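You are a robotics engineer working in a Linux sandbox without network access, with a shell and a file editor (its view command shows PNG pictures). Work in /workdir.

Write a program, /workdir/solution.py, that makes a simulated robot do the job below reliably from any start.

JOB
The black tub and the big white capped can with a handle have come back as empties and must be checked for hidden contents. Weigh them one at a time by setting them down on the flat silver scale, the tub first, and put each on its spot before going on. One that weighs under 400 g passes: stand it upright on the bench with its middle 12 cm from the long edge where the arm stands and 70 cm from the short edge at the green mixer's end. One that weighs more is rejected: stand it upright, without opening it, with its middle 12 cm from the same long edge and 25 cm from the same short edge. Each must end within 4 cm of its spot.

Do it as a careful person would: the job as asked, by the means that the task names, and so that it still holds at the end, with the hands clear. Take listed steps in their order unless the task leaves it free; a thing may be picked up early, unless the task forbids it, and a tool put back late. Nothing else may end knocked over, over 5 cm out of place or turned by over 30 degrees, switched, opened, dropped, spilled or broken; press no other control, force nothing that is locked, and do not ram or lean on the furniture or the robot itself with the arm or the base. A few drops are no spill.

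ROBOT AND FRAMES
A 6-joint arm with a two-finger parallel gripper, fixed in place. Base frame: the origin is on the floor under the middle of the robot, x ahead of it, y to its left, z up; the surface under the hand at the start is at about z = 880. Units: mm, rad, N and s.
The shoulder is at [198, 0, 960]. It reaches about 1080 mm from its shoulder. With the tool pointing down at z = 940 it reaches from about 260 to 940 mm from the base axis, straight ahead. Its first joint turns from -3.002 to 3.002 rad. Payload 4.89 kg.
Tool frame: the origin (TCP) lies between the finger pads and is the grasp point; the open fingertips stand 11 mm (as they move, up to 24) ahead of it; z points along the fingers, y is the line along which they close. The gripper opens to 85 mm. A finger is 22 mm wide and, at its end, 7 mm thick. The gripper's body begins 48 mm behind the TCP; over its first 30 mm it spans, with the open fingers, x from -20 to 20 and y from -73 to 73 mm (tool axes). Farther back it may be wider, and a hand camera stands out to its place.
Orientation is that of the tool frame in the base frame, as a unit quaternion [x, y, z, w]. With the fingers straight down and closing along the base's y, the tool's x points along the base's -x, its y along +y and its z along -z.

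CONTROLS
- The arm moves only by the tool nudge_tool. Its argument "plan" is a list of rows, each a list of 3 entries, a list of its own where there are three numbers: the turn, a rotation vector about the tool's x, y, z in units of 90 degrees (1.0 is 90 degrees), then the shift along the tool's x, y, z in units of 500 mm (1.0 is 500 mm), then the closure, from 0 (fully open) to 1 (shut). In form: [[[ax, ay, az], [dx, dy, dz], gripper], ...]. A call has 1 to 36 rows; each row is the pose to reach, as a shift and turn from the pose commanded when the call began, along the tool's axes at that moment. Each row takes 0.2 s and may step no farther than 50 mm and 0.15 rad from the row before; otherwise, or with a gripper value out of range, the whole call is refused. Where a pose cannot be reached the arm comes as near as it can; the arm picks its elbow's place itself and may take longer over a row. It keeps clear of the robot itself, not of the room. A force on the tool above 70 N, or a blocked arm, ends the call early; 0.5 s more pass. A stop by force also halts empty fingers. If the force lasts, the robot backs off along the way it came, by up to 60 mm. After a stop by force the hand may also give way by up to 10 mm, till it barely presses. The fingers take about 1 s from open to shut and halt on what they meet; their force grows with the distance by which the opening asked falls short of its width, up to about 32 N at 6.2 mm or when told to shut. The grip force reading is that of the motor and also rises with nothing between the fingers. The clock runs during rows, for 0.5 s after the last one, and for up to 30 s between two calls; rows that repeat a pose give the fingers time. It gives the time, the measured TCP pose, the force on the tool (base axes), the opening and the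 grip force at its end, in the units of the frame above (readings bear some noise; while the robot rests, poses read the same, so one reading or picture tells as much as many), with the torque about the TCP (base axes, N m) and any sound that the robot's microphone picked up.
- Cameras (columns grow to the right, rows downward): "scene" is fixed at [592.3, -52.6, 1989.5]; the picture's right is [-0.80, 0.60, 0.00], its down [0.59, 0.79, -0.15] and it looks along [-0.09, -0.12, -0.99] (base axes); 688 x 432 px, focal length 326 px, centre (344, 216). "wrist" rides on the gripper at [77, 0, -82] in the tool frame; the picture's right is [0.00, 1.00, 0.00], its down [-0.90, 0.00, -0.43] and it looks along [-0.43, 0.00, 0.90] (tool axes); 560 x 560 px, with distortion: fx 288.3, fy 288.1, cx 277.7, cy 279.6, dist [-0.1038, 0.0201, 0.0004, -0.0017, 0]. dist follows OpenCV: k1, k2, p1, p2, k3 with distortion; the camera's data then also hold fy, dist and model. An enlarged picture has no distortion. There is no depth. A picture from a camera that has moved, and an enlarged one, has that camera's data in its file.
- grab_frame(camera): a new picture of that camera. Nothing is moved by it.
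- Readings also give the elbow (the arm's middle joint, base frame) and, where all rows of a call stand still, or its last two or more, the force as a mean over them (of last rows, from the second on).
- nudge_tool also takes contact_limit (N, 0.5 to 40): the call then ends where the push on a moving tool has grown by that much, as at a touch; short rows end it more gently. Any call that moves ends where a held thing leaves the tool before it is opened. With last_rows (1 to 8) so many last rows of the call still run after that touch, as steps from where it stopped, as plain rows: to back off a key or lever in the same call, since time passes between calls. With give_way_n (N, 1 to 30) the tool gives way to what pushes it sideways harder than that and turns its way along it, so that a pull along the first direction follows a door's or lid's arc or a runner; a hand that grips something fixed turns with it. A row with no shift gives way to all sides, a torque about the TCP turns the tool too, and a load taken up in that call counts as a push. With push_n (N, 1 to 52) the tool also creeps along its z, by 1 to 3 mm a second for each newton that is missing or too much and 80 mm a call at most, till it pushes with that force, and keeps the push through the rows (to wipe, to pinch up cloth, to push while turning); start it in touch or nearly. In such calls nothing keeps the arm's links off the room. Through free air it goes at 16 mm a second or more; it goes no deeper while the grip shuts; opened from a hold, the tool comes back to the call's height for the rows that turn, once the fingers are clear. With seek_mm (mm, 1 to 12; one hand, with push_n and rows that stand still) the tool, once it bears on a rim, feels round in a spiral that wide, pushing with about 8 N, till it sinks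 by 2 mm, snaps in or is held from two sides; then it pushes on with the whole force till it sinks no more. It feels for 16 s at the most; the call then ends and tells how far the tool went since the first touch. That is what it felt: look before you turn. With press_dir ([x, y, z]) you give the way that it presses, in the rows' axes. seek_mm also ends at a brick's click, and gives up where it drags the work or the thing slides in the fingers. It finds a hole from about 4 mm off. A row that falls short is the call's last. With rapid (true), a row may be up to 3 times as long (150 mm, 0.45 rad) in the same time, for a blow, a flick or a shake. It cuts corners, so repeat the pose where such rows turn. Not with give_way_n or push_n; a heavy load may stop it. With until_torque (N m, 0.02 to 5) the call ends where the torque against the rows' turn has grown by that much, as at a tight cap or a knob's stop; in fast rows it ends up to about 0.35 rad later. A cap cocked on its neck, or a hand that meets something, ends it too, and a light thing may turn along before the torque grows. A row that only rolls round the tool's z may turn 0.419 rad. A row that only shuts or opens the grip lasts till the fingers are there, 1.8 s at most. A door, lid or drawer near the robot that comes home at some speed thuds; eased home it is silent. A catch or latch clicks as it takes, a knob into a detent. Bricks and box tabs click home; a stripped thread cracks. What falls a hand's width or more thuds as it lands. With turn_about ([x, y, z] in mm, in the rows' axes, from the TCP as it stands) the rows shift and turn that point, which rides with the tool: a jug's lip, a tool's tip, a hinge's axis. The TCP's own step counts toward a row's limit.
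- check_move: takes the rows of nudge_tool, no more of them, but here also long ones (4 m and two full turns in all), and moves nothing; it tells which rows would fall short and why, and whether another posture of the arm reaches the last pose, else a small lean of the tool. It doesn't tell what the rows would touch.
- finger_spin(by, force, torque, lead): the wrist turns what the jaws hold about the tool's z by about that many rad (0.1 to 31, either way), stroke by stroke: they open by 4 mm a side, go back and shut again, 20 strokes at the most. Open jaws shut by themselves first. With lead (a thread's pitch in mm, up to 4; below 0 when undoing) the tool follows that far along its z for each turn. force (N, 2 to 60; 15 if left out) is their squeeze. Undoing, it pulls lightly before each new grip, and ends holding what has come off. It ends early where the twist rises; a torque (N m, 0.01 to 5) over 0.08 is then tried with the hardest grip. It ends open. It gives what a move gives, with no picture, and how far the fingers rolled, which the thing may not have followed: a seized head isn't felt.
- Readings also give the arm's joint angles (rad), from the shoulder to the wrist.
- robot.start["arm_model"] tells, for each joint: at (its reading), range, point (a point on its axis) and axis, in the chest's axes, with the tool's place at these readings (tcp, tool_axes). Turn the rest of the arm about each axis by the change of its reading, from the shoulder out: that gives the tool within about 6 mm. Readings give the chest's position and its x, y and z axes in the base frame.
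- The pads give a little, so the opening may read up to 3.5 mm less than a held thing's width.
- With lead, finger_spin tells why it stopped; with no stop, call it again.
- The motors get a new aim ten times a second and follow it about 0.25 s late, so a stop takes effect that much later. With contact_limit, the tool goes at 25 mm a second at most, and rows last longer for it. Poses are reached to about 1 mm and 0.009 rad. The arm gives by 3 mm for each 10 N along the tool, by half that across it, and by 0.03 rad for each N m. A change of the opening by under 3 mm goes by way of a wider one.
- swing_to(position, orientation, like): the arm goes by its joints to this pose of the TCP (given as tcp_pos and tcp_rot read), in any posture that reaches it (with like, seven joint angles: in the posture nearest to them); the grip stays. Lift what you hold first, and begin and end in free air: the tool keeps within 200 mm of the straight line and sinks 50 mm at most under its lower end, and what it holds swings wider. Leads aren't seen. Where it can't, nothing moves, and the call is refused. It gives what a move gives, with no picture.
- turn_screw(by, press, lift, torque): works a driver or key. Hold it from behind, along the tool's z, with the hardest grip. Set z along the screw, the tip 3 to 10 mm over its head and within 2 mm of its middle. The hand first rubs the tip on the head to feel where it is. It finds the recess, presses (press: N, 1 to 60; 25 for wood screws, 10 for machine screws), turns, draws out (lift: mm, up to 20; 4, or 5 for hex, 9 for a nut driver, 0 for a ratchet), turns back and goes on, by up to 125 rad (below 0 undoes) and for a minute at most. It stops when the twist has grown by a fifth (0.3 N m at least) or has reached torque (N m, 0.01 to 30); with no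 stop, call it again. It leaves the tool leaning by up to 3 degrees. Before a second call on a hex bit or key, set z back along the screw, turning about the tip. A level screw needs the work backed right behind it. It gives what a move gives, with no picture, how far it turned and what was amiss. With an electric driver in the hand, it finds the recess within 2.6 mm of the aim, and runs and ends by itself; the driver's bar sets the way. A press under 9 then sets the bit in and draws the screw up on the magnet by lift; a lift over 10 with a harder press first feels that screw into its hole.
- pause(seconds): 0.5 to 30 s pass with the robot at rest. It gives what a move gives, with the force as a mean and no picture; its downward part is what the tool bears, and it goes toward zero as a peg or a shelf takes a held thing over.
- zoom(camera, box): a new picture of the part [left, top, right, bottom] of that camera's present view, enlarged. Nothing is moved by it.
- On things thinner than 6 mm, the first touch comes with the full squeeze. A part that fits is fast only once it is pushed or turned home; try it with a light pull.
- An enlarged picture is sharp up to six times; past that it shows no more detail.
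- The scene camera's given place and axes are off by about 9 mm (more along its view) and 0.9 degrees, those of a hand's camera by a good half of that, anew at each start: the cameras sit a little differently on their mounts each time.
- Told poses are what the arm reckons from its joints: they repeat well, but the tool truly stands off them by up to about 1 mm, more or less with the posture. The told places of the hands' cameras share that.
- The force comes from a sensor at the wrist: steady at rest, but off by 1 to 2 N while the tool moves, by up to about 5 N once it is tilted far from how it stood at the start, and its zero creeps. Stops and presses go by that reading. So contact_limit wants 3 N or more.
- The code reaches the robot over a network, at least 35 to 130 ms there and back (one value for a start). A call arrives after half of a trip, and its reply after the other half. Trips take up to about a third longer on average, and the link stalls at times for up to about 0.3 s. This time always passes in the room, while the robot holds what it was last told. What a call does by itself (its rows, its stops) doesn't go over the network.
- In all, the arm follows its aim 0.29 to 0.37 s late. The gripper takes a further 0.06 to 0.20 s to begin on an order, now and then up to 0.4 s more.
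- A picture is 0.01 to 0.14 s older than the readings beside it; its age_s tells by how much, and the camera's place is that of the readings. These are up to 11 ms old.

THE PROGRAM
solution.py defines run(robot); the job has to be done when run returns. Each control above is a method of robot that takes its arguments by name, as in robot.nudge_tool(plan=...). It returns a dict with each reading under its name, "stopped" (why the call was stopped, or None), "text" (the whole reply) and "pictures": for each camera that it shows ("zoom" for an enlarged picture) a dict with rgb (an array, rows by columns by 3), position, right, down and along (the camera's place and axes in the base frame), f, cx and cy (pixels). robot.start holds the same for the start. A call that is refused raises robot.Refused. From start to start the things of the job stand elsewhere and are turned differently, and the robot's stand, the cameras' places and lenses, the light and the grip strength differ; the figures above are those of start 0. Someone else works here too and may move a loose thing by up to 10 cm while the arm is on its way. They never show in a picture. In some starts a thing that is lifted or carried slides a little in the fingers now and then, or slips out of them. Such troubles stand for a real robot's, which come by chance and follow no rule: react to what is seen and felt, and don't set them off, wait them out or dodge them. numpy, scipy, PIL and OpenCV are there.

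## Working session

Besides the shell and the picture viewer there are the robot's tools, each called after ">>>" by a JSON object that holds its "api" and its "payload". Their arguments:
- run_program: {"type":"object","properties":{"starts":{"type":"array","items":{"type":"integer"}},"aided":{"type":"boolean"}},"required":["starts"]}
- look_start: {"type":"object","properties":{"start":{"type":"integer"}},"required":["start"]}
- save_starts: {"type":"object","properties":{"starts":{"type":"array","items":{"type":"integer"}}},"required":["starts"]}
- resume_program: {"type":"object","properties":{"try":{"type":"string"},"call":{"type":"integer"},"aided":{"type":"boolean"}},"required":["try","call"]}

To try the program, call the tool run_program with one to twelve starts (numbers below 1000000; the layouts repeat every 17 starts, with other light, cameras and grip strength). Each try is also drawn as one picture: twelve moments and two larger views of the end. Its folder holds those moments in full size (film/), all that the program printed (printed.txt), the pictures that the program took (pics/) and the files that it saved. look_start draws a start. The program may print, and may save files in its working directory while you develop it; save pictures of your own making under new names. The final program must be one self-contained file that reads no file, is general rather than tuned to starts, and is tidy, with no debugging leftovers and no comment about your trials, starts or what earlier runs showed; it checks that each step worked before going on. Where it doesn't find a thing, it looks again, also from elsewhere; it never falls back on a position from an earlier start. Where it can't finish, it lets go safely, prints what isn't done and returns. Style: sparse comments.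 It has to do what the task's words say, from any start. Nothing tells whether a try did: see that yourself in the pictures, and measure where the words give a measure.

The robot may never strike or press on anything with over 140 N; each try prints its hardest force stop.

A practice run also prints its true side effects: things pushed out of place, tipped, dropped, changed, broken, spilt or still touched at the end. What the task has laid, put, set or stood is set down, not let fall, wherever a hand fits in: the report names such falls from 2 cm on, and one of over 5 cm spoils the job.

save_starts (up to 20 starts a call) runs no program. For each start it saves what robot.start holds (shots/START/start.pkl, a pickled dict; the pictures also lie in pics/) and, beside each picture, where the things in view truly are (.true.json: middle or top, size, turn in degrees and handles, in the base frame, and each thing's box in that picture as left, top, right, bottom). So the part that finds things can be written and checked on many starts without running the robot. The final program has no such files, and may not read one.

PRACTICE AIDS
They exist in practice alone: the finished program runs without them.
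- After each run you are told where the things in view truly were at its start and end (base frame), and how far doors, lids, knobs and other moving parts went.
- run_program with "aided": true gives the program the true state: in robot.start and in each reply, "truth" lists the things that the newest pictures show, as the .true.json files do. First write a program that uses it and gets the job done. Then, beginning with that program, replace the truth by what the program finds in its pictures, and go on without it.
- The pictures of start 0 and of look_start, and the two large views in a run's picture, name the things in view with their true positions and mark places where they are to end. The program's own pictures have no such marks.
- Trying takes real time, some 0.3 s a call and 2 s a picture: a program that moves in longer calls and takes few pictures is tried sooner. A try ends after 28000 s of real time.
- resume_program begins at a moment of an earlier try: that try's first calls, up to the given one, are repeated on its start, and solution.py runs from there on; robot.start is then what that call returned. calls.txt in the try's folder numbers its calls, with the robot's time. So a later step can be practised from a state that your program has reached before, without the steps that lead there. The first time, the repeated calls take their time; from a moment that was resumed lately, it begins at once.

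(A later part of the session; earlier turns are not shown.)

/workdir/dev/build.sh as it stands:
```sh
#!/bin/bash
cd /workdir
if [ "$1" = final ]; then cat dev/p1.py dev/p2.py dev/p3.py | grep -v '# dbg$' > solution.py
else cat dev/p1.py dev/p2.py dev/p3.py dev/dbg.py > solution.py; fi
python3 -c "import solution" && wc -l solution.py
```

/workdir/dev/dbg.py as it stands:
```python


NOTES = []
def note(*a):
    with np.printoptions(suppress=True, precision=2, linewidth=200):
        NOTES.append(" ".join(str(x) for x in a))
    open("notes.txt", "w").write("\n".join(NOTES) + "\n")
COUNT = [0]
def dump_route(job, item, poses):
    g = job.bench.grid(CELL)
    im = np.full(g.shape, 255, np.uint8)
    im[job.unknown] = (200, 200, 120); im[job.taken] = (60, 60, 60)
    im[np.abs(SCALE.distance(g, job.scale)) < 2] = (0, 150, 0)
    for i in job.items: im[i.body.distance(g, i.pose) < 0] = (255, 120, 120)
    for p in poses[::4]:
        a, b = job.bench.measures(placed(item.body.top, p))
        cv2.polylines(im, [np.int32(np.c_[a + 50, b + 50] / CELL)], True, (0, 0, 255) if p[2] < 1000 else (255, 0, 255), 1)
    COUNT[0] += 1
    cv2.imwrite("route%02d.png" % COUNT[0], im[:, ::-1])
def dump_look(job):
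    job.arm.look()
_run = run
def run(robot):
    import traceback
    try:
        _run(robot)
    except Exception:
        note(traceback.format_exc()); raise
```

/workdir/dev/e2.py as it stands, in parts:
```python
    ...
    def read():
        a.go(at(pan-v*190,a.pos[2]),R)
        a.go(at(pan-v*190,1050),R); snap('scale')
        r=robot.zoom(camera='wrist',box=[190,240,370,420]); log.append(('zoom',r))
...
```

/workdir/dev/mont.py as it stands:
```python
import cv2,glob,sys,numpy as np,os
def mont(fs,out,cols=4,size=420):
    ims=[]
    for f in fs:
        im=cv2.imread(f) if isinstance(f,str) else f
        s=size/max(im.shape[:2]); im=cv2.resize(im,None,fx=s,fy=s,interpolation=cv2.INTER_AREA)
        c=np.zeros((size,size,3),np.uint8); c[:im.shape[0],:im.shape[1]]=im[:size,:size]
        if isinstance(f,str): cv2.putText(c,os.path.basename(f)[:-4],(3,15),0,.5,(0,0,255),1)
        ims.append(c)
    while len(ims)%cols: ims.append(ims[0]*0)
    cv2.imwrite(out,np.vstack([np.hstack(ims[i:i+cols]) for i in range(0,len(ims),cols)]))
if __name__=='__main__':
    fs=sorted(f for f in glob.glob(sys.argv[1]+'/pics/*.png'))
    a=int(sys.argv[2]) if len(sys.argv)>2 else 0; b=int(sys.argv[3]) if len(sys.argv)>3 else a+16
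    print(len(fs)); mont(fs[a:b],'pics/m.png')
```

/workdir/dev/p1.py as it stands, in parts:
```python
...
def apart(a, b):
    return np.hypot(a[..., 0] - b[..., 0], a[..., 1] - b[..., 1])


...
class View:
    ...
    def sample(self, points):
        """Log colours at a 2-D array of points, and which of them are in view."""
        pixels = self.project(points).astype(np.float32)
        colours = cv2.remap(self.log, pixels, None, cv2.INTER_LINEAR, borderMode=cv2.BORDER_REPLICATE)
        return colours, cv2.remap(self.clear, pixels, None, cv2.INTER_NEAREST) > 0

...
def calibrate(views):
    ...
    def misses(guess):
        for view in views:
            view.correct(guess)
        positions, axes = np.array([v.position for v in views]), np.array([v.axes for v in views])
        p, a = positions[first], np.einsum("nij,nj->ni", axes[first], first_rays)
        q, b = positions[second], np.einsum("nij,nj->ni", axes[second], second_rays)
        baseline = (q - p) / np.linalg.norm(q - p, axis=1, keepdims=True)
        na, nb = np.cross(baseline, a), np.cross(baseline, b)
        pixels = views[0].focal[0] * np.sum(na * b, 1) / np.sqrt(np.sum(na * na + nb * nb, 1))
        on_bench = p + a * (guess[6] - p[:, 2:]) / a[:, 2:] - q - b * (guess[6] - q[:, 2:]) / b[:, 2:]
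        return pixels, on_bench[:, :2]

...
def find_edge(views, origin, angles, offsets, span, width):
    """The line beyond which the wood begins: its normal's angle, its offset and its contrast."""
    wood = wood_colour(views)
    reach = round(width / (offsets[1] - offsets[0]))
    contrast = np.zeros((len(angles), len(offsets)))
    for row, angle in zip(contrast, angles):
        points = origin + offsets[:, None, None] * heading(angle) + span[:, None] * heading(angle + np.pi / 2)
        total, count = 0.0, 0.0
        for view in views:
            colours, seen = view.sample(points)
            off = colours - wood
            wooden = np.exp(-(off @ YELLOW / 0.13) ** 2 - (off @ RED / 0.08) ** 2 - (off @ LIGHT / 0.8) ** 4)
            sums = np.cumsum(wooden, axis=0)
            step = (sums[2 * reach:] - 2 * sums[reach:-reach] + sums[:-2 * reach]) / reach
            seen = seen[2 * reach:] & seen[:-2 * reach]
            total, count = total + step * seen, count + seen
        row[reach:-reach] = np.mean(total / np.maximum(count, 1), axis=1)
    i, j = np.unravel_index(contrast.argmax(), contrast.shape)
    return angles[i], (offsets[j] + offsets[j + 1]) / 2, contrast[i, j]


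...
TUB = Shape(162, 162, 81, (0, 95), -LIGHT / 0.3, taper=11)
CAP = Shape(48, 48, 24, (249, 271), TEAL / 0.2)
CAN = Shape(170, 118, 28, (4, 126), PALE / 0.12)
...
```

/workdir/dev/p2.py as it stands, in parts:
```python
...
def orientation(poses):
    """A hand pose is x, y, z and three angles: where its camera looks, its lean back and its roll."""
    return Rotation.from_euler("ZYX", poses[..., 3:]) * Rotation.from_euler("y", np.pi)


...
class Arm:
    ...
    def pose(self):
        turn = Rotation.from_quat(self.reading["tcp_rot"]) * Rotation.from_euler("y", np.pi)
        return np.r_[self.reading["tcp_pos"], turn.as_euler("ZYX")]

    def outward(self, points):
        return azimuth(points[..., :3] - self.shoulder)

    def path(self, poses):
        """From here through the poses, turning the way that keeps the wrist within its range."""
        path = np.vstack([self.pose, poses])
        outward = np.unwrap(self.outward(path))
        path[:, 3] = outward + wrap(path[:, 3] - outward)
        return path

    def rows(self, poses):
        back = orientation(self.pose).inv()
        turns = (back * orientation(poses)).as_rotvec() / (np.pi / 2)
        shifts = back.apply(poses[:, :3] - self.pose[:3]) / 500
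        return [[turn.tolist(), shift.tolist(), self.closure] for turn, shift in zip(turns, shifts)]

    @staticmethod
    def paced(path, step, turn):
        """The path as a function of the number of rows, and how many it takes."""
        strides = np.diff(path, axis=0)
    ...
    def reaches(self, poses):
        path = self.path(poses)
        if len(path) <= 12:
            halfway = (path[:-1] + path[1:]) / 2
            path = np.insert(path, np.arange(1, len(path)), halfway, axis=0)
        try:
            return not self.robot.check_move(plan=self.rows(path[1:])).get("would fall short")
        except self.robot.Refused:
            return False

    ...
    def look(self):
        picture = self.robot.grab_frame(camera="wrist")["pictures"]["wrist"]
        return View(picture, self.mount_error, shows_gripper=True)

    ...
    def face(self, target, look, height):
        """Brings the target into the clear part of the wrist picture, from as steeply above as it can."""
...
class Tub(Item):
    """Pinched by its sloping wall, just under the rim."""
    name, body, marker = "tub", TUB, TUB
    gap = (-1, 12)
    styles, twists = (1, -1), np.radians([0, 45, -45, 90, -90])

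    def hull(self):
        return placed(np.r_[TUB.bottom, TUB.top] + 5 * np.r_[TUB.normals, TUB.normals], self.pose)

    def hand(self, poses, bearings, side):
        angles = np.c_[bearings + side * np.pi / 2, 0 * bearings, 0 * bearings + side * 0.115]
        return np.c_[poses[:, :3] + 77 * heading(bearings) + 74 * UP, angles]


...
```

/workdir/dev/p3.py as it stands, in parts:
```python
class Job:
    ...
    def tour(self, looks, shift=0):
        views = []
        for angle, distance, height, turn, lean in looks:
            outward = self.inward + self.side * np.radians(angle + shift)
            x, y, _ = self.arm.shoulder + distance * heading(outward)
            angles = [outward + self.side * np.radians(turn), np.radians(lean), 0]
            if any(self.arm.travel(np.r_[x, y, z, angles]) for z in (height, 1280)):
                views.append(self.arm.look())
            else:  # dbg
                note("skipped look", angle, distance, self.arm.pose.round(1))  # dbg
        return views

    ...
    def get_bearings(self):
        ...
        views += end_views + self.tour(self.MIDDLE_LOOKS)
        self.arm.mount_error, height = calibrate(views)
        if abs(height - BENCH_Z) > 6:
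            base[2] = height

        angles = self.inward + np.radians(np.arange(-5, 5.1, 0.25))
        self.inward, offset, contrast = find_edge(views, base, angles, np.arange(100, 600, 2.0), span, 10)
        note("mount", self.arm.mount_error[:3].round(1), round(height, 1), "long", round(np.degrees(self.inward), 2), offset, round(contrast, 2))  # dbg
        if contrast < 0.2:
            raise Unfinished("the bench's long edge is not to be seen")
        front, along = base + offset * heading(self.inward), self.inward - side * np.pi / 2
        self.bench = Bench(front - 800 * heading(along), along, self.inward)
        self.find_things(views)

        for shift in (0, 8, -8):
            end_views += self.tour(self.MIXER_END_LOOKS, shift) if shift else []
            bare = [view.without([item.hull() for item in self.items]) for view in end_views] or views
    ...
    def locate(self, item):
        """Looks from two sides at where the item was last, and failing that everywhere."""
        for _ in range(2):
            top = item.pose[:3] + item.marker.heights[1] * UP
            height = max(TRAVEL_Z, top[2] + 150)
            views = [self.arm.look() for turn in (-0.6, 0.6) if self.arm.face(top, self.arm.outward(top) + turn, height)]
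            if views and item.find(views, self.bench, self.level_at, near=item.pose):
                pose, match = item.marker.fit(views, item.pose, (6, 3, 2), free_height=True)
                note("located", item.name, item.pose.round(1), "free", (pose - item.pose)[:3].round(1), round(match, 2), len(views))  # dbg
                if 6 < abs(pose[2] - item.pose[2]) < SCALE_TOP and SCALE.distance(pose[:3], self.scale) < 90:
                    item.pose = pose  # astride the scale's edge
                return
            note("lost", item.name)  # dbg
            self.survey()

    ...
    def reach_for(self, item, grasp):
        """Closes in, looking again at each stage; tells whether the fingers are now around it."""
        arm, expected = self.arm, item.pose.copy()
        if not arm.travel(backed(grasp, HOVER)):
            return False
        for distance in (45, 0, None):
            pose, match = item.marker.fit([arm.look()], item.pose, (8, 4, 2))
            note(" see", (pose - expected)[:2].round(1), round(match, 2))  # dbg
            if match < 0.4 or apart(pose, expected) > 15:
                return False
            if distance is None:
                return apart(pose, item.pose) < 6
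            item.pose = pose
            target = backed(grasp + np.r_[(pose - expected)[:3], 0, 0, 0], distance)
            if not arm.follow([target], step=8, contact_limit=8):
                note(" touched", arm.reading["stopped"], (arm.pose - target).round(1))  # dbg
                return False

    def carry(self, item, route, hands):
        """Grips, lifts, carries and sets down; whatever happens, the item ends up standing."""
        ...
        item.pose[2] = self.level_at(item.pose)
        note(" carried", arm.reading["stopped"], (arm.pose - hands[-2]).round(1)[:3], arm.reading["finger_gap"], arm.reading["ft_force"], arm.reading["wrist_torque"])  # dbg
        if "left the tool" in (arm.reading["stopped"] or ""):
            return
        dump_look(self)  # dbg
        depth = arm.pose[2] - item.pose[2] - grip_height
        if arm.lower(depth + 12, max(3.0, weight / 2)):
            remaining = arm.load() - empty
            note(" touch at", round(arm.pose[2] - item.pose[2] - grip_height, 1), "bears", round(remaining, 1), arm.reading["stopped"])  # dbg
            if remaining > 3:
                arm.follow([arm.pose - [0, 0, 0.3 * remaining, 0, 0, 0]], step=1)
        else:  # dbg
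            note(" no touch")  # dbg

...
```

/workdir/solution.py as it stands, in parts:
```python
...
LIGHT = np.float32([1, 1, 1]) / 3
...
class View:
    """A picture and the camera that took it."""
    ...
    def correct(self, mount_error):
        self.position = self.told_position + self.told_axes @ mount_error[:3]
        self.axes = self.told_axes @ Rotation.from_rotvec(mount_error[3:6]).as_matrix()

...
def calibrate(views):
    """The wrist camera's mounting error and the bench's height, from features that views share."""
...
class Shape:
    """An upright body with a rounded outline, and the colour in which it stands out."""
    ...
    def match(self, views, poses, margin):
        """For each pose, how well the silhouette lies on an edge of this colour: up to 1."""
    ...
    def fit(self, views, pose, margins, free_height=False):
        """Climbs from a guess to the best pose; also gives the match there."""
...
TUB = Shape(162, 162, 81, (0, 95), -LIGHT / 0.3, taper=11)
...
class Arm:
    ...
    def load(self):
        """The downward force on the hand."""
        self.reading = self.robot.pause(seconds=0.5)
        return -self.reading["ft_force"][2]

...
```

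View /workdir/pics/m.png

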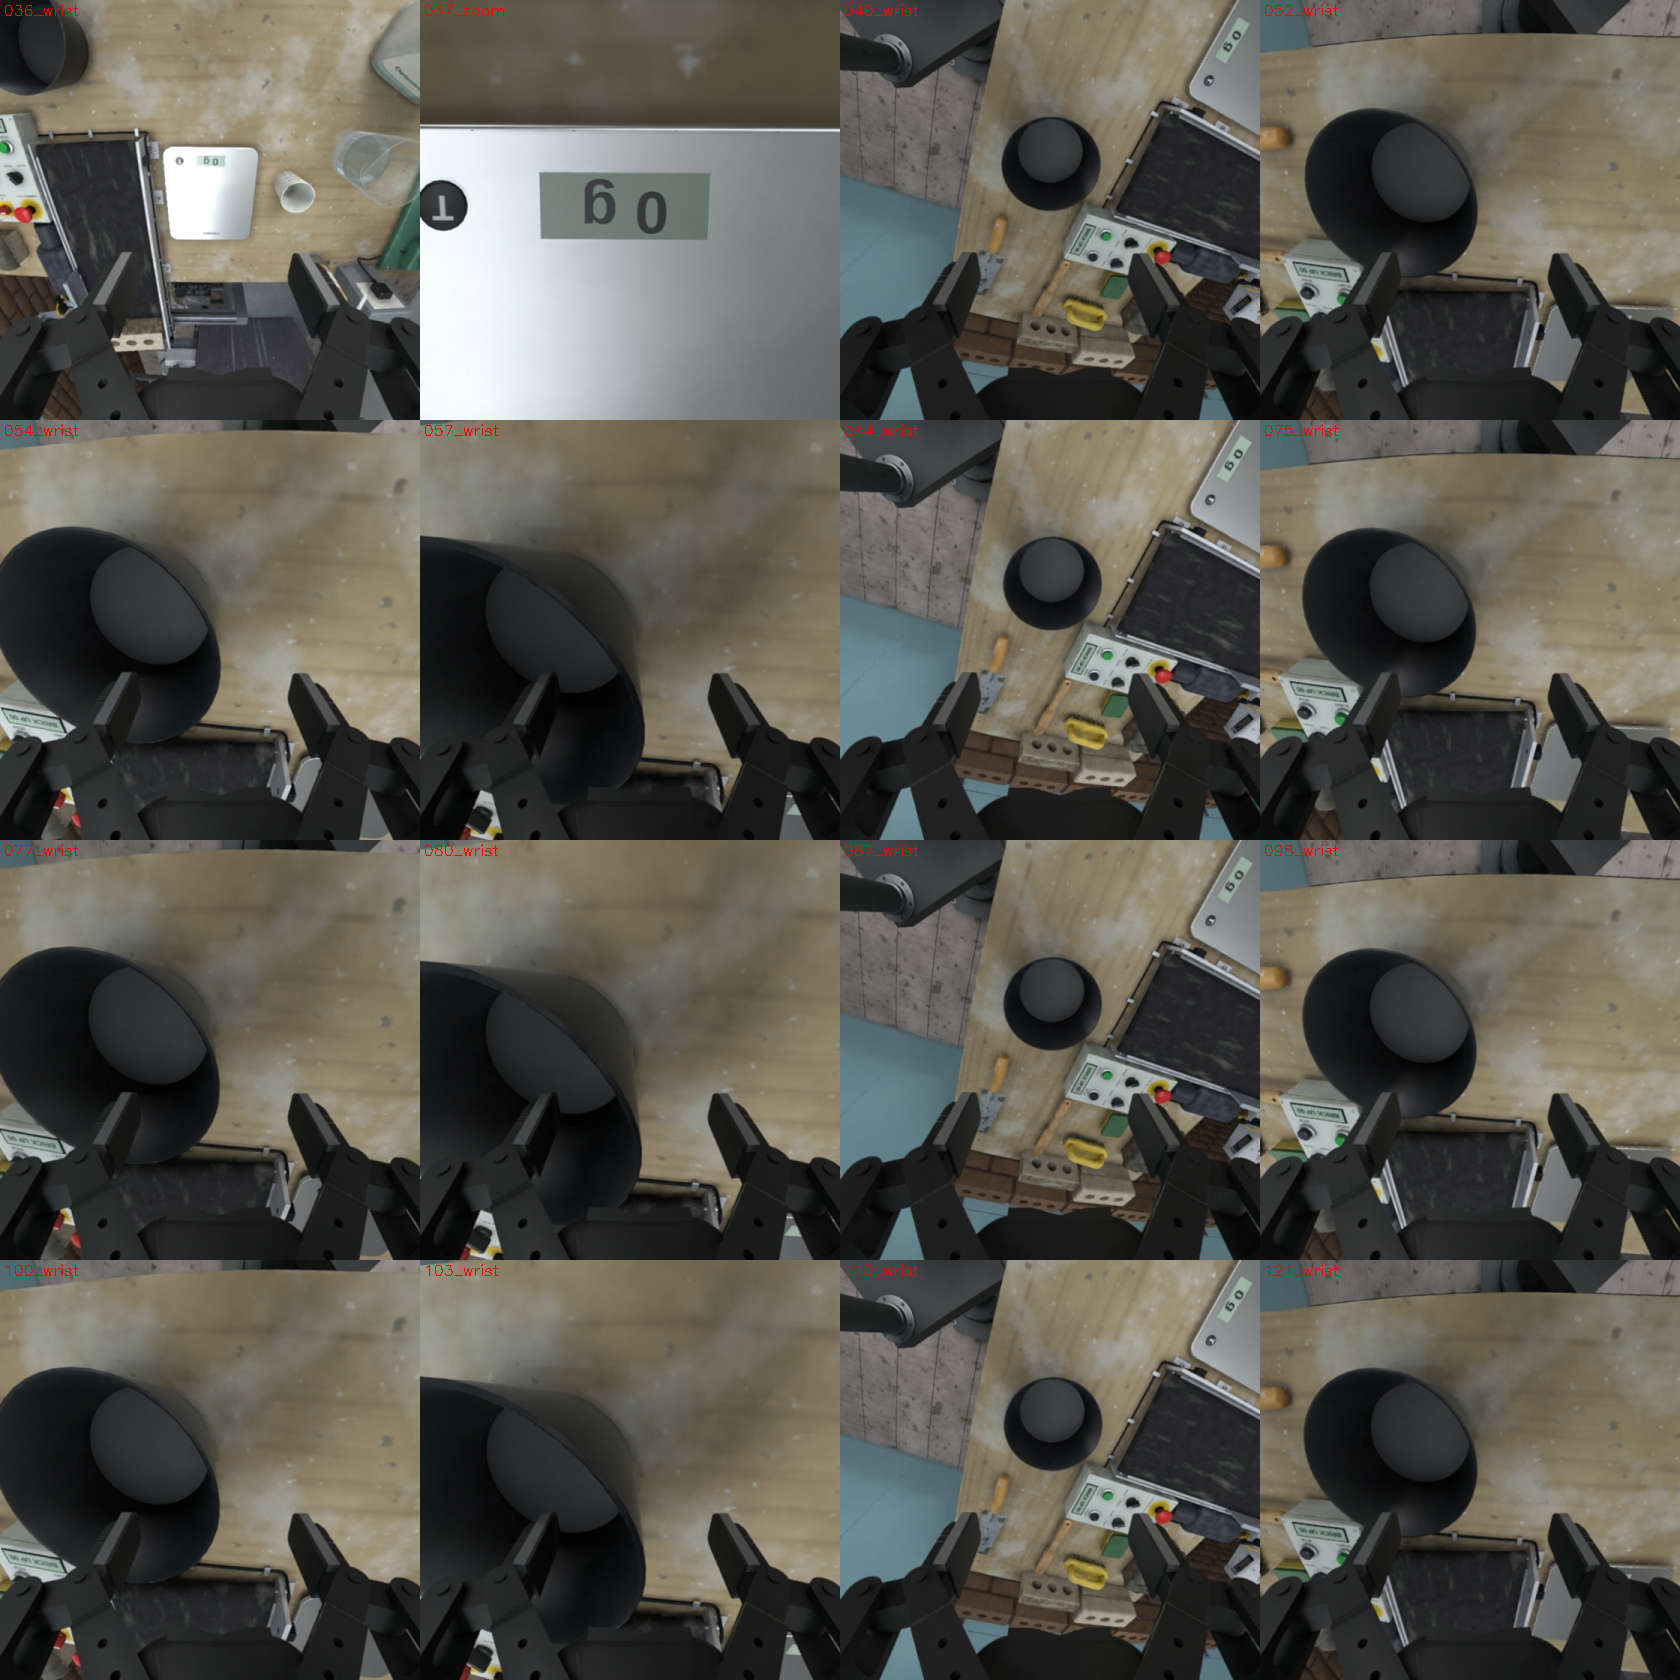

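```bash
cd /workdir; sed -n 1,45p runs/010_start1/calls.txt | awk '{printf "%s:%s ", $1,$4}'; python3 dev/mont.py runs/010_start1 2 10
```

```text
1:check_move 2:nudge_tool 3:grab_frame 4:check_move 5:nudge_tool 6:grab_frame 7:check_move 8:nudge_tool 9:grab_frame 10:check_move 11:nudge_tool 12:grab_frame 13:check_move 14:nudge_tool 15:grab_frame 16:check_move 17:nudge_tool 18:grab_frame 19:check_move 20:nudge_tool 21:grab_frame 22:check_move 23:nudge_tool 24:grab_frame 25:check_move 26:check_move 27:check_move 28:nudge_tool 29:grab_frame 30:zoom 31:grab_frame 32:zoom 33:check_move 34:nudge_tool 35:grab_frame 36:check_move 37:check_move 38:check_move 39:check_move 40:check_move 41:check_move 42:check_move 43:check_move 44:nudge_tool 45:grab_frame 47
```

View /workdir/pics/m.png

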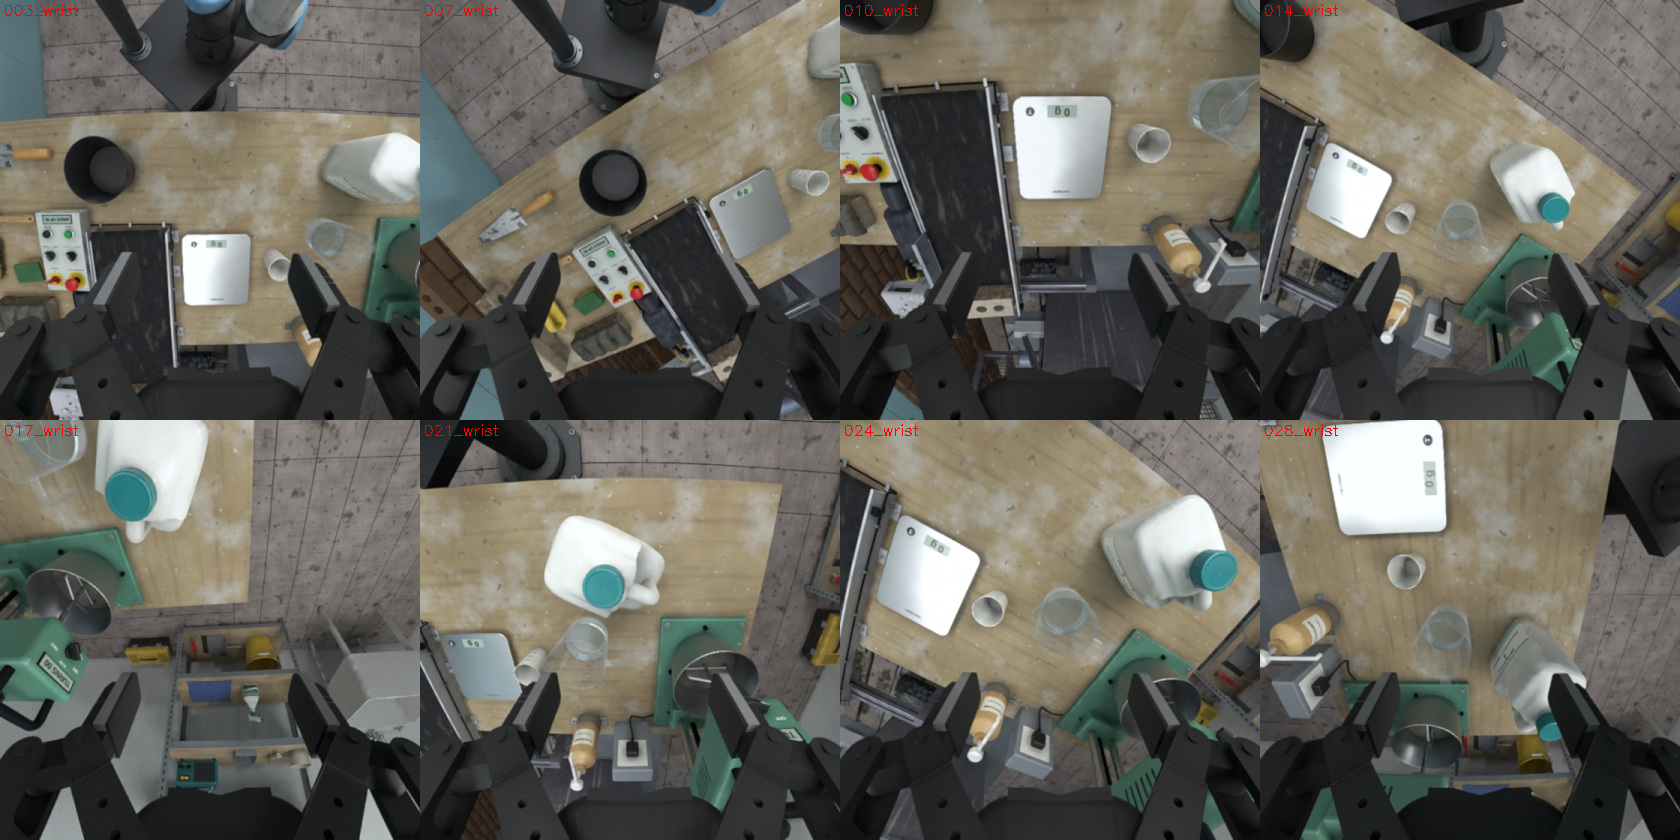

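```bash
cd /workdir; python3 - <<'E'
import re
def sub(f,a,b):
    s=open(f).read(); assert s.count(a)==1,(f,a,s.count(a)); open(f,'w').write(s.replace(a,b))
sub('dev/p1.py','''        total, count = 0.0, 0.0
        for view in views:
            colours, seen = view.sample(points)
            off''','''        for view in views:
            colours, seen = view.sample(points)
            off''')
sub('dev/p1.py','''            seen = seen[2 * reach:] & seen[:-2 * reach]
            total, count = total + step * seen, count + seen
        row[reach:-reach] = np.mean(total / np.maximum(count, 1), axis=1)
''','''            row[reach:-reach] += np.mean(step * (seen[2 * reach:] & seen[:-2 * reach]), axis=1) / len(views)
''')
sub('dev/p2.py','''            return not self.robot.check_move(plan=self.rows(path[1:])).get("would fall short")
''','''            reply = self.robot.check_move(plan=self.rows(path[1:]))
            if reply.get("would fall short"):  # dbg
                note("  check", len(path) - 1, path[-1].round(2), reply["text"][:400])  # dbg
            return not reply.get("would fall short")
''')
sub('dev/p2.py','''        except self.robot.Refused:
''','''        except self.robot.Refused as refusal:
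            note("  refused", refusal)  # dbg
''')
sub('dev/p3.py','if contrast < 0.2:','if contrast < 0.06:')
sub('dev/p3.py','''            if match < 0.4 or apart(pose, expected) > 15:
                return False
            if distance is None:
                return apart(pose, item.pose) < 6
''','''            if distance is None:
                return match > 0.22 and apart(pose, item.pose) < 7
            if match < 0.35 or apart(pose, expected) > 15:
                return False
''')
E
cat > dev/sub.py <<'E'
def sub(f,a,b):
    f='/workdir/dev/'+f
    s=open(f).read(); assert s.count(a)==1,(f,a,s.count(a)); open(f,'w').write(s.replace(a,b))
E
dev/build.sh
```

```text
967 solution.py
```

>>> {"api": "run_program", "payload": {"starts": [1]}}

```text
start 1: the program ran to its end; ended at 289 s after 218 calls; force stops 0; side effects: none; picture: runs/011_start1/film.png
truly, at the start (base frame, mm): mortar tub middle [135.0, -477.0, 928.0], turned -152.0 degrees; kitchen scale pan top [569.0, -496.0, 898.0], turned -135.0 degrees; bench front strip top [265.0, -308.0, 880.0], turned -135.0 degrees; deionised water jug middle [625.0, 2.0, 1014.0], turned 19.0 degrees; lid middle [625.0, 2.0, 1140.0], turned 19.0 degrees; measuring jug middle [715.0, -175.0, 952.0], turned 45.0 degrees; dosing cup middle [652.0, -338.0, 923.0], turned -135.0 degrees; mixer switch middle [902.0, 31.0, 1157.0], turned to -60.0 degrees (shut -60.0, open 60.0)
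truly, at the end (base frame, mm): mortar tub middle [573.0, -497.0, 946.0], turned -150.0 degrees; kitchen scale pan top [569.0, -496.0, 898.0], turned -135.0 degrees; bench front strip top [265.0, -308.0, 880.0], turned -135.0 degrees; deionised water jug middle [625.0, 2.0, 1014.0], turned 19.0 degrees; kitchen scale middle [557.0, -483.0, 889.0], turned -135.0 degrees; kitchen scale tare button middle [449.0, -467.0, 899.0], slid to -0.0 (shut 0.0, open 2.0); dosing cup middle [652.0, -338.0, 923.0], turned -135.0 degrees; plasticiser pump middle [897.0, -416.0, 1085.0], slid to -0.0 (shut 0.0, open 13.0)
truly, parts that move: mixer switch turns from -60 (shut) to 60 (open) degrees: -60 at the start, -60 to -60 on the way, -60 at the end; kitchen scale tare button slides from 0 (shut) to 2 (open) mm: -0 at the start, -0 to -0 on the way, -0 at the end; plasticiser pump slides from 0 (shut) to 13 (open) mm: -0 at the start, -0 to -0 on the way, -0 at the end; mixer head slides from 0 (shut) to 170 (open) mm: 0 at the start, 0 to 0 on the way, 0 at the end; mixer paddle turns from 0 (shut) to 360 (open) degrees: -0 at the start, -0 to -0 on the way, -0 at the end; belt start button slides from 0 (shut) to 4 (open) mm: -0 at the start, -0 to -0 on the way, -0 at the end; belt stop button slides from 0 (shut) to 4 (open) mm: -0 at the start, -0 to -0 on the way, -0 at the end; belt direction switch turns from -35 (shut) to 35 (open) degrees: -35 at the start, -35 to -35 on the way, -35 at the end
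The tub weighs 140 g: passed.
Not finished: the tub could not be brought to its place. Not on its spot: tub, can.
```

```bash
cd /workdir; cut -c1-420 runs/011_start1/notes.txt | head -48
```

```text
  check 6 [ 373.25 -464.26 1300.     -2.37    0.09    0.  ] would fall short: row 4, 5, 6 (row 4: joint 6 at its end (1 is at the shoulder); short by 62.0 mm and 1.99 rad; another posture of the arm reaches the last pose)
  check 6 [ 373.25 -464.26 1280.     -2.37    0.09    0.  ] would fall short: row 4, 5, 6 (row 4: joint 6 at its end (1 is at the shoulder); short by 62.0 mm and 1.99 rad; another posture of the arm reaches the last pose)
skipped look -10 560 [ 563.5 -245.4 1300.4    0.8    0.     0. ]
mount [-3.4 -1.7 -3. ] 880.2 long -45.0 237.0 0.27
things [ 133.6 -478.2  880.     0. ] [624.2   1.8 880.    0.3] [ 555.3  -482.12  880.      5.49]
short -757.0 0.52 [763. 368. 880.]
display 0
display 0
  check 6 [ 106.28 -448.96 1240.     -0.82   -0.1     0.  ] would fall short: row 4, 5, 6 (row 4: the arm would meet the robot's body; short by 12.0 mm and 0.332 rad; no clear posture reaches the last pose from here; it does with the tool turned by [-0.175, 0.192, -0.035] rad about the base axes)
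  check 6 [  65.27 -405.16 1240.     -0.82   -0.25    0.  ] would fall short: row 3, 4, 5, 6 (row 3: the arm would meet the robot's body; short by 14.0 mm and 0.175 rad; another posture of the arm reaches the last pose)
  check 6 [  24.26 -361.36 1240.     -0.82   -0.39    0.  ] would fall short: row 3, 4, 5, 6 (row 3: the arm would meet the robot's body; short by 39.0 mm and 0.314 rad; no clear posture reaches the last pose from here; it does with the tool turned by [-0.175, 0.175, -0.105] rad about the base axes)
  check 6 [ -16.75 -317.57 1240.     -0.82   -0.5     0.  ] would fall short: row 3, 4, 5, 6 (row 3: the arm would meet the robot's body; short by 67.0 mm and 0.401 rad; no clear posture reaches the last pose from here; it does with the tool turned by [0.489, 0.017, 0.175] rad about the base axes)
  check 6 [ -57.76 -273.77 1240.     -0.82   -0.6     0.  ] would fall short: row 3, 4, 5, 6 (row 3: the arm would meet the robot's body; short by 96.0 mm and 0.454 rad; no clear posture reaches the last pose from here; it does with the tool turned by [0.244, 0.017, 0.105] rad about the base axes)
  check 6 [ -98.78 -229.97 1240.     -0.82   -0.68    0.  ] would fall short: row 3, 4, 5, 6 (row 3: the arm would meet the robot's body; short by 124.0 mm and 0.506 rad; no clear posture reaches the last pose from here)
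located tub [ 134.7 -477.4  880.     0. ] free [ 0.  -0.4 -1. ] 0.73 1
route 73 tightest 54.0 at ends [61. 54.]
grip [-45.   0.  -7.] to -45.0 cost 1
 see [0.8 0. ] 0.63
 see [-1.8  1.4] 0.53
 see [ 3.2 -1. ] 0.34
 gap 3.9 38.2 dz 0.7
 weight 1.8 [0.01, 0.01, 0.0]
 carried None [-0.1  0.1 -0.5] 3.9 [-0.1, 0.6, -1.4] [-0.01, -0.08, 0.01]
 touch at 2.0 bears -0.3 None
located tub [ 573.  -497.6  898.     0. ] free [ 0.3 -0.3 -1.5] 0.71 2
display 140
display 140
located tub [ 572.4 -497.3  898.     0. ] free [ 0.7 -0.3 -1.3] 0.73 2
route 48 tightest 46.0 at ends [54. 46.]
grip [-30.   0.  -7.] to -30.0 cost 0
 see [0.  2.8] 0.61
 see [0.4 2.6] 0.57
 see [-9.6 10.6] 0.36
located tub [ 573.  -497.3  898.     0. ] free [ 0.1  0.  -1. ] 0.72 2
route 48 tightest 46.0 at ends [54. 46.]
grip [-30.   0.  -7.] to -30.0 cost 0
 see [-0.8  2.8] 0.62
 see [-0.4  2.8] 0.55
 see [-9.8  8.8] 0.34
located tub [ 572.7 -497.3  898.     0. ] free [ 0.6 -0.3 -1.6] 0.73 2
route 48 tightest 46.0 at ends [54. 46.]
grip [-30.   0.  -7.] to -30.0 cost 0
 see [-0.6  2.8] 0.62
 see [0.  2.8] 0.56
 see [-8.6  9. ] 0.36
located tub [ 573. -497.  898.    0.] free [ 0.3 -0.7 -1.7] 0.73 2
route 48 tightest 46.0 at ends [54. 46.]
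grip [-30.   0.  -7.] to -30.0 cost 0
```

```bash
cd /workdir; cat > dev/ld.py <<'E'
import json,glob,cv2,numpy as np,sys
sys.path.insert(0,'/workdir'); sys.path.insert(0,'/workdir/dev')
from solution import *
from mont import mont
def pic(f):
    p=json.load(open(f[:-4]+'.json')); p['rgb']=cv2.imread(f)[...,::-1].copy(); return p
def views(run,kind='wrist',fix=np.zeros(6)):
    fs=sorted(glob.glob(f'/workdir/runs/{run}/pics/*_{kind}.png'))
    return fs,[View(pic(f),fix,kind=='wrist') for f in fs]
E
python3 - <<'E'
import sys; sys.path.insert(0,'dev')
from ld import *
fs,vs=views('011_start1')
fix,z=calibrate(vs[1:9])
for v in vs: v.correct(fix)
RIM=Shape(162,162,81,(94,95),-LIGHT/.3)
out=[]
for f,v in list(zip(fs,vs))[9:30]:
    if v.position[2]>1200: continue
    for p in ([134.7,-477.4,880,0],[573,-497.3,898,0]):
        p=np.array(p,float)
        if apart(v.position,p)>200: continue
        d=np.array([[r*np.cos(a),r*np.sin(a),0,0] for r in (25,50,90) for a in np.arange(0,6.28,.5)])
        print(f[-13:],v.position[2].round(),[(np.round(S.match([v],p[None],6),2)[0].item(),np.round(np.percentile(S.match([v],p+d,6),[50,90,100]),2).tolist(),np.round(S.fit([v],p,(8,4,2))[0]-p,1)[:2].tolist()) for S in (TUB,RIM)])
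        out.append(f)
mont(out[2:10],'pics/m.png',4,400)
E
```

```text
053_wrist.png 1137.0 [(0.68, [0.08, 0.19, 0.31], [0.8, 0.0]), (0.71, [0.09, 0.21, 0.31], [0.4, 0.0])]
055_wrist.png 1082.0 [(0.58, [0.11, 0.26, 0.3], [-1.6, 1.6]), (0.59, [0.12, 0.24, 0.32], [0.0, 0.4])]
058_wrist.png 1037.0 [(0.42, [0.14, 0.25, 0.29], [3.2, -1.2]), (0.36, [0.1, 0.24, 0.4], [-2.4, 3.2])]
065_wrist.png 1074.0 [(0.04, [0.14, 0.26, 0.47], [-16.0, -20.2]), (0.26, [0.11, 0.26, 0.34], [20.6, -2.6])]
070_wrist.png 1075.0 [(0.21, [0.07, 0.27, 0.36], [6.8, 5.6]), (0.44, [0.06, 0.23, 0.32], [7.6, 4.8])]
101_wrist.png 1155.0 [(0.6, [0.07, 0.19, 0.34], [-0.8, 2.8]), (0.73, [0.07, 0.24, 0.32], [0.6, 1.0])]
104_wrist.png 1101.0 [(0.49, [0.09, 0.28, 0.4], [-0.4, 2.4]), (0.7, [0.13, 0.25, 0.33], [0.8, 0.8])]
106_wrist.png 1055.0 [(0.13, [0.09, 0.24, 0.42], [-9.8, 10.4]), (0.38, [0.05, 0.21, 0.34], [-5.8, 5.0])]
121_wrist.png 1156.0 [(0.61, [0.08, 0.21, 0.33], [-0.8, 2.8]), (0.73, [0.08, 0.25, 0.31], [0.4, 1.0])]
124_wrist.png 1100.0 [(0.48, [0.1, 0.26, 0.39], [-0.2, 2.8]), (0.69, [0.13, 0.24, 0.33], [-0.8, 0.8])]
```

View /workdir/pics/m.png

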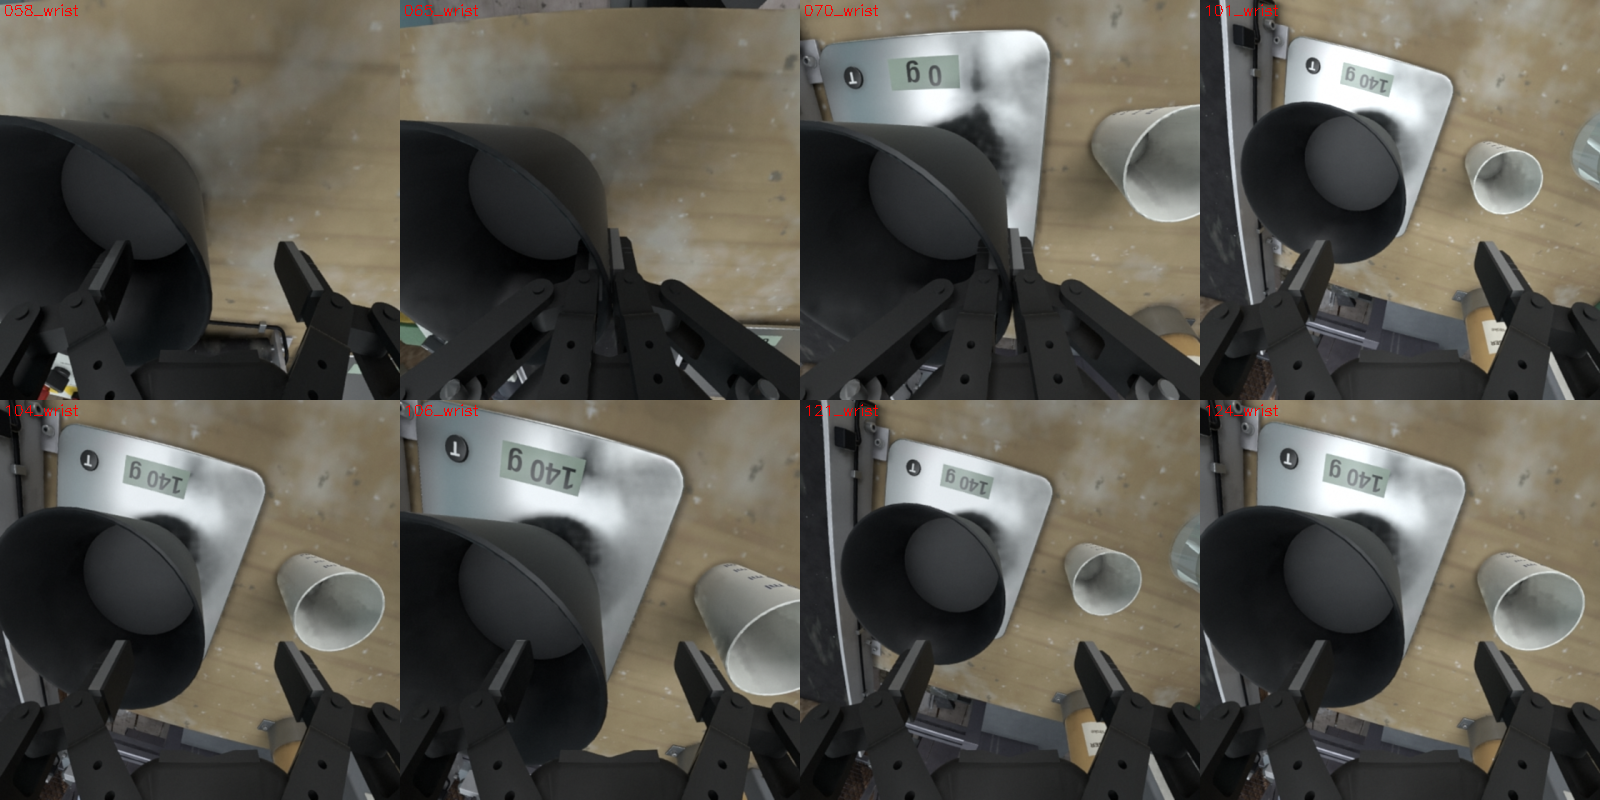

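```bash
cd /workdir; python3 - <<'E'
import sys; sys.path.insert(0,'dev')
from sub import sub
sub('p1.py','''CAP = Shape(''','''RIM = Shape(162, 162, 81, (94, 95), -LIGHT / 0.3)
CAP = Shape(''')
sub('p2.py','''"tub", TUB, TUB
    gap = (-1, 12)''','''"tub", TUB, RIM
    gap = (1, 14)''')
sub('p2.py','''        turns = (back * orientation(poses)).as_rotvec() / (np.pi / 2)
        shifts = back.apply(poses[:, :3] - self.pose[:3]) / 500
        return [[turn.tolist(), shift.tolist(), self.closure] for turn, shift in zip(turns, shifts)]
''','''        turns = (back * orientation(poses)).as_rotvec() / (np.pi / 2)
        for before, turn in zip(turns, turns[1:]):
            if np.linalg.norm(turn - before) > 2:  # past half a turn
                turn *= 1 - 4 / np.linalg.norm(turn)
        shifts = back.apply(poses[:, :3] - self.pose[:3]) / 500
        return [[turn.tolist(), shift.tolist(), self.closure] for turn, shift in zip(turns, shifts)]
''')
sub('p2.py','''        path = self.path(poses)
        if len(path) <= 12:
            halfway = (path[:-1] + path[1:]) / 2
            path = np.insert(path, np.arange(1, len(path)), halfway, axis=0)
''','''        path = self.path(poses)
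        while 2 * len(path) <= 30:
            path = np.insert(path, np.arange(1, len(path)), (path[:-1] + path[1:]) / 2, axis=0)
''')
sub('p3.py','''        for distance in (45, 0, None):''','''        for distance in (40, 0):''')
sub('p3.py','''            if distance is None:
                return match > 0.22 and apart(pose, item.pose) < 7
            if match < 0.35 or''','''            if match < 0.42 or''')
sub('p3.py','''(arm.pose - target).round(1))  # dbg
                return False
''','''(arm.pose - target).round(1))  # dbg
                return False
        return True
''')
sub('p3.py','''            views = [self.arm.look() for turn in (-0.6, 0.6) if self.arm.face(top, self.arm.outward(top) + turn, height)]
''','''            views = []
            for turn in (-0.6, 0.6, 0, -1.3, 1.3):
                if len(views) < 2 and self.arm.face(top, self.arm.outward(top) + turn, height):
                    views.append(self.arm.look())
''')
sub('p2.py','reply["text"][:400]','reply["text"][18:130]')
sub('p2.py','len(path) - 1, path[-1].round(2)','len(path) - 1, path[-1, :4].round(1)')
sub('p3.py','''round(remaining, 1), arm.reading["stopped"])''','''round(remaining, 1))''')
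E
dev/build.sh
```

```text
972 solution.py
```

>>> {"api": "run_program", "payload": {"starts": [1]}}

```text
start 1: the program ran to its end; ended at 371 s after 261 calls; force stops 0; side effects: none; picture: runs/012_start1/film.png
truly, at the start (base frame, mm): mortar tub middle [135.0, -477.0, 928.0], turned -152.0 degrees; kitchen scale pan top [569.0, -496.0, 898.0], turned -135.0 degrees; bench front strip top [265.0, -308.0, 880.0], turned -135.0 degrees; deionised water jug middle [625.0, 2.0, 1014.0], turned 19.0 degrees; lid middle [625.0, 2.0, 1140.0], turned 19.0 degrees; measuring jug middle [715.0, -175.0, 952.0], turned 45.0 degrees; dosing cup middle [652.0, -338.0, 923.0], turned -135.0 degrees; mixer switch middle [902.0, 31.0, 1157.0], turned to -60.0 degrees (shut -60.0, open 60.0)
truly, at the end (base frame, mm): mortar tub middle [352.0, -210.0, 928.0], turned -150.0 degrees; bench front strip top [265.0, -308.0, 880.0], turned -135.0 degrees; deionised water jug middle [571.0, -494.0, 1032.0], turned 49.0 degrees; mixer switch middle [902.0, 31.0, 1157.0], turned to -60.0 degrees (shut -60.0, open 60.0)
truly, parts that move: mixer switch turns from -60 (shut) to 60 (open) degrees: -60 at the start, -60 to -60 on the way, -60 at the end; kitchen scale tare button slides from 0 (shut) to 2 (open) mm: -0 at the start, -0 to -0 on the way, -0 at the end; plasticiser pump slides from 0 (shut) to 13 (open) mm: -0 at the start, -0 to -0 on the way, -0 at the end; mixer head slides from 0 (shut) to 170 (open) mm: 0 at the start, 0 to 0 on the way, 0 at the end; mixer paddle turns from 0 (shut) to 360 (open) degrees: -0 at the start, -0 to -0 on the way, -0 at the end; belt start button slides from 0 (shut) to 4 (open) mm: -0 at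 the start, -0 to -0 on the way, -0 at the end; belt stop button slides from 0 (shut) to 4 (open) mm: -0 at the start, -0 to -0 on the way, -0 at the end; belt direction switch turns from -35 (shut) to 35 (open) degrees: -35 at the start, -35 to -35 on the way, -35 at the end
The tub weighs 140 g: passed.
Not finished: the can is not to be found standing on the bench. Not on its spot: can.
```

```bash
cd /workdir; grep -v "^  check" runs/012_start1/notes.txt | cut -c1-200 | tail -32; python3 - <<'E'
import sys; sys.path.insert(0,'dev')
from ld import *
fs,vs=views('012_start1')
k=[i for i,v in enumerate(vs) if v.position[2]<1290 and v.position[0]>450 and v.position[1]>-200][0]
mont(fs[k-1:k+7]+sorted(glob.glob('runs/012_start1/route*.png')),'pics/m.png',4,400)
E
```

```text
 carried None [-0.  -0.   0.3] 3.6 [0.4, -0.1, -1.6] [0.1, -0.01, 0.0]
 touch at 1.8 bears -1.1
located tub [ 572.4 -496.4  898.     0. ] free [ 0.3 -0.4 -0.4] 0.73 2
display 140
display 140
located tub [ 572.4 -496.1  898.     0. ] free [ 0.3 -0.4 -0.4] 0.74 2
route 48 tightest 54.0 at ends [ 54. 170.]
grip [-30.   0.  -7.] to -30.0 cost 0
 see [1.4 0.2] 0.72
 see [ 1.6 -0.2] 0.72
 gap 5.3 39.2 dz 1.0
 weight 1.7 [0.1, 0.1, -0.04]
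 carried None [-0.   0.3 -0.9] 5.3 [0.8, -0.1, -1.5] [0.1, 0.03, -0.01]
 touch at 2.9 bears -1.0
located tub [ 351.1 -209.8  880.     0. ] free [0.  0.1 0. ] 0.75 2
things [ 352. -211.  880.    0.] [624.7   2.  880.    0.3] [ 555.35 -482.47  880.      5.49]
display 0
display 0
located can [624.1   1.7 880.    0.3] free [ 1.5 -0.3 -3. ] 0.68 2
route 71 tightest 43.0 at ends [74. 54.]
grip [300.   0.   0.] to 330.0 cost 15
 see [0.2 0.2] 0.68
 see [0.4 0.6] 0.7
 gap 46.8 40.9 dz 0.2
 weight 15.8 [0.06, 0.03, 0.01]
 carried None [ 0.9 -0.2 -1.2] 46.8 [0.3, -0.4, -15.5] [0.16, 0.02, 0.01]
 touch at 2.4 bears 15.0
lost can
missing ['can']
skipped look -30 450 [ 610.4  106.2 1330.4    0.7   -0.3    0. ]
missing ['can']
missing ['can']
```

View /workdir/pics/m.png

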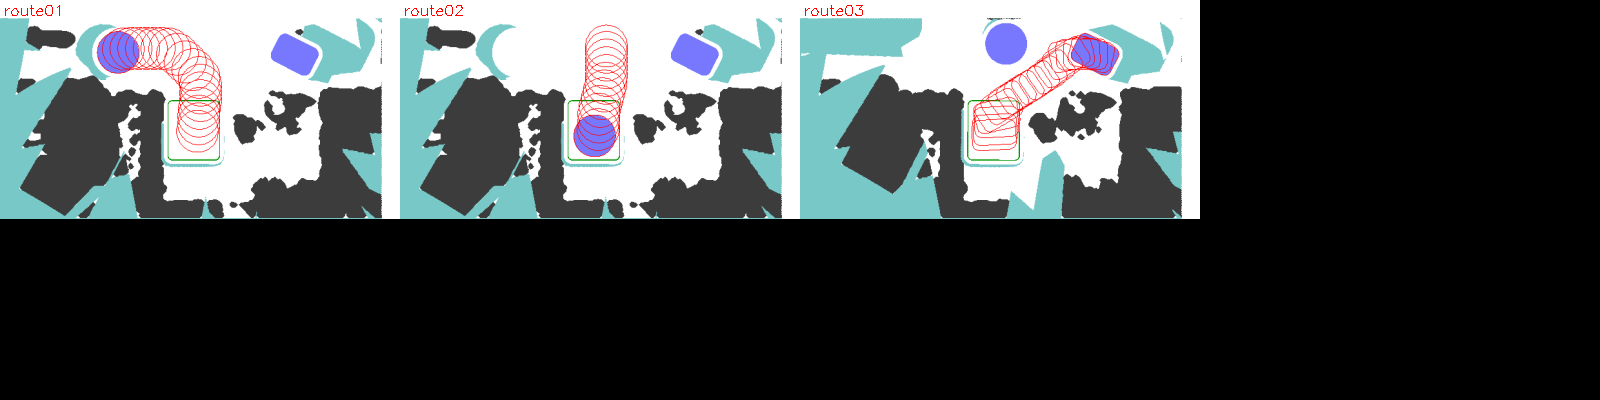

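```bash
cd /workdir; python3 - <<'E'
import sys; sys.path.insert(0,'dev')
from ld import *
fs,vs=views('012_start1')
k=[i for i,v in enumerate(vs) if v.position[2]<1290 and v.position[0]>450 and v.position[1]>-200][0]
print([(i,f[-13:-10],int(v.position[2])) for i,(f,v) in enumerate(zip(fs,vs))])
k=[i for i,v in enumerate(vs) if 1200<v.position[2]<1300 and v.position[0]>500 and v.position[1]>-20][0]
mont(fs[k-1:k+7],'pics/m.png',4,420)
E
```

```text
[(0, '000', 1287), (1, '003', 1488), (2, '007', 1481), (3, '010', 1363), (4, '014', 1468), (5, '017', 1380), (6, '021', 1381), (7, '024', 1386), (8, '028', 1382), (9, '033', 1387), (10, '037', 1339), (11, '040', 1339), (12, '044', 1313), (13, '054', 1312), (14, '058', 1134), (15, '061', 1075), (16, '069', 1072), (17, '074', 1073), (18, '084', 1312), (19, '087', 1312), (20, '091', 1338), (21, '093', 1338), (22, '097', 1311), (23, '101', 1312), (24, '105', 1153), (25, '108', 1092), (26, '116', 1072), (27, '119', 1071), (28, '129', 1313), (29, '132', 1313), (30, '137', 1371), (31, '140', 1388), (32, '144', 1487), (33, '147', 1362), (34, '150', 1381), (35, '154', 1386), (36, '157', 1467), (37, '160', 1382), (38, '163', 1380), (39, '167', 1338), (40, '169', 1338), (41, '173', 1362), (42, '177', 1362), (43, '181', 1325), (44, '183', 1265), (45, '191', 1263), (46, '195', 1262), (47, '205', 1381), (48, '209', 1380), (49, '212', 1481), (50, '215', 1387), (51, '218', 1488), (52, '222', 1363), (53, '225', 1380), (54, '228', 1385), (55, '231', 1467), (56, '234', 1381), (57, '238', 1381), (58, '244', 1387), (59, '248', 1488), (60, '251', 1363), (61, '254', 1380), (62, '257', 1385), (63, '260', 1468), (64, '263', 1381), (65, '267', 1380), (66, '270', 1482), (67, '273', 1387), (68, '276', 1488), (69, '280', 1363), (70, '283', 1382), (71, '286',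 1385), (72, '289', 1467), (73, '292', 1380), (74, '295', 1381)]
```

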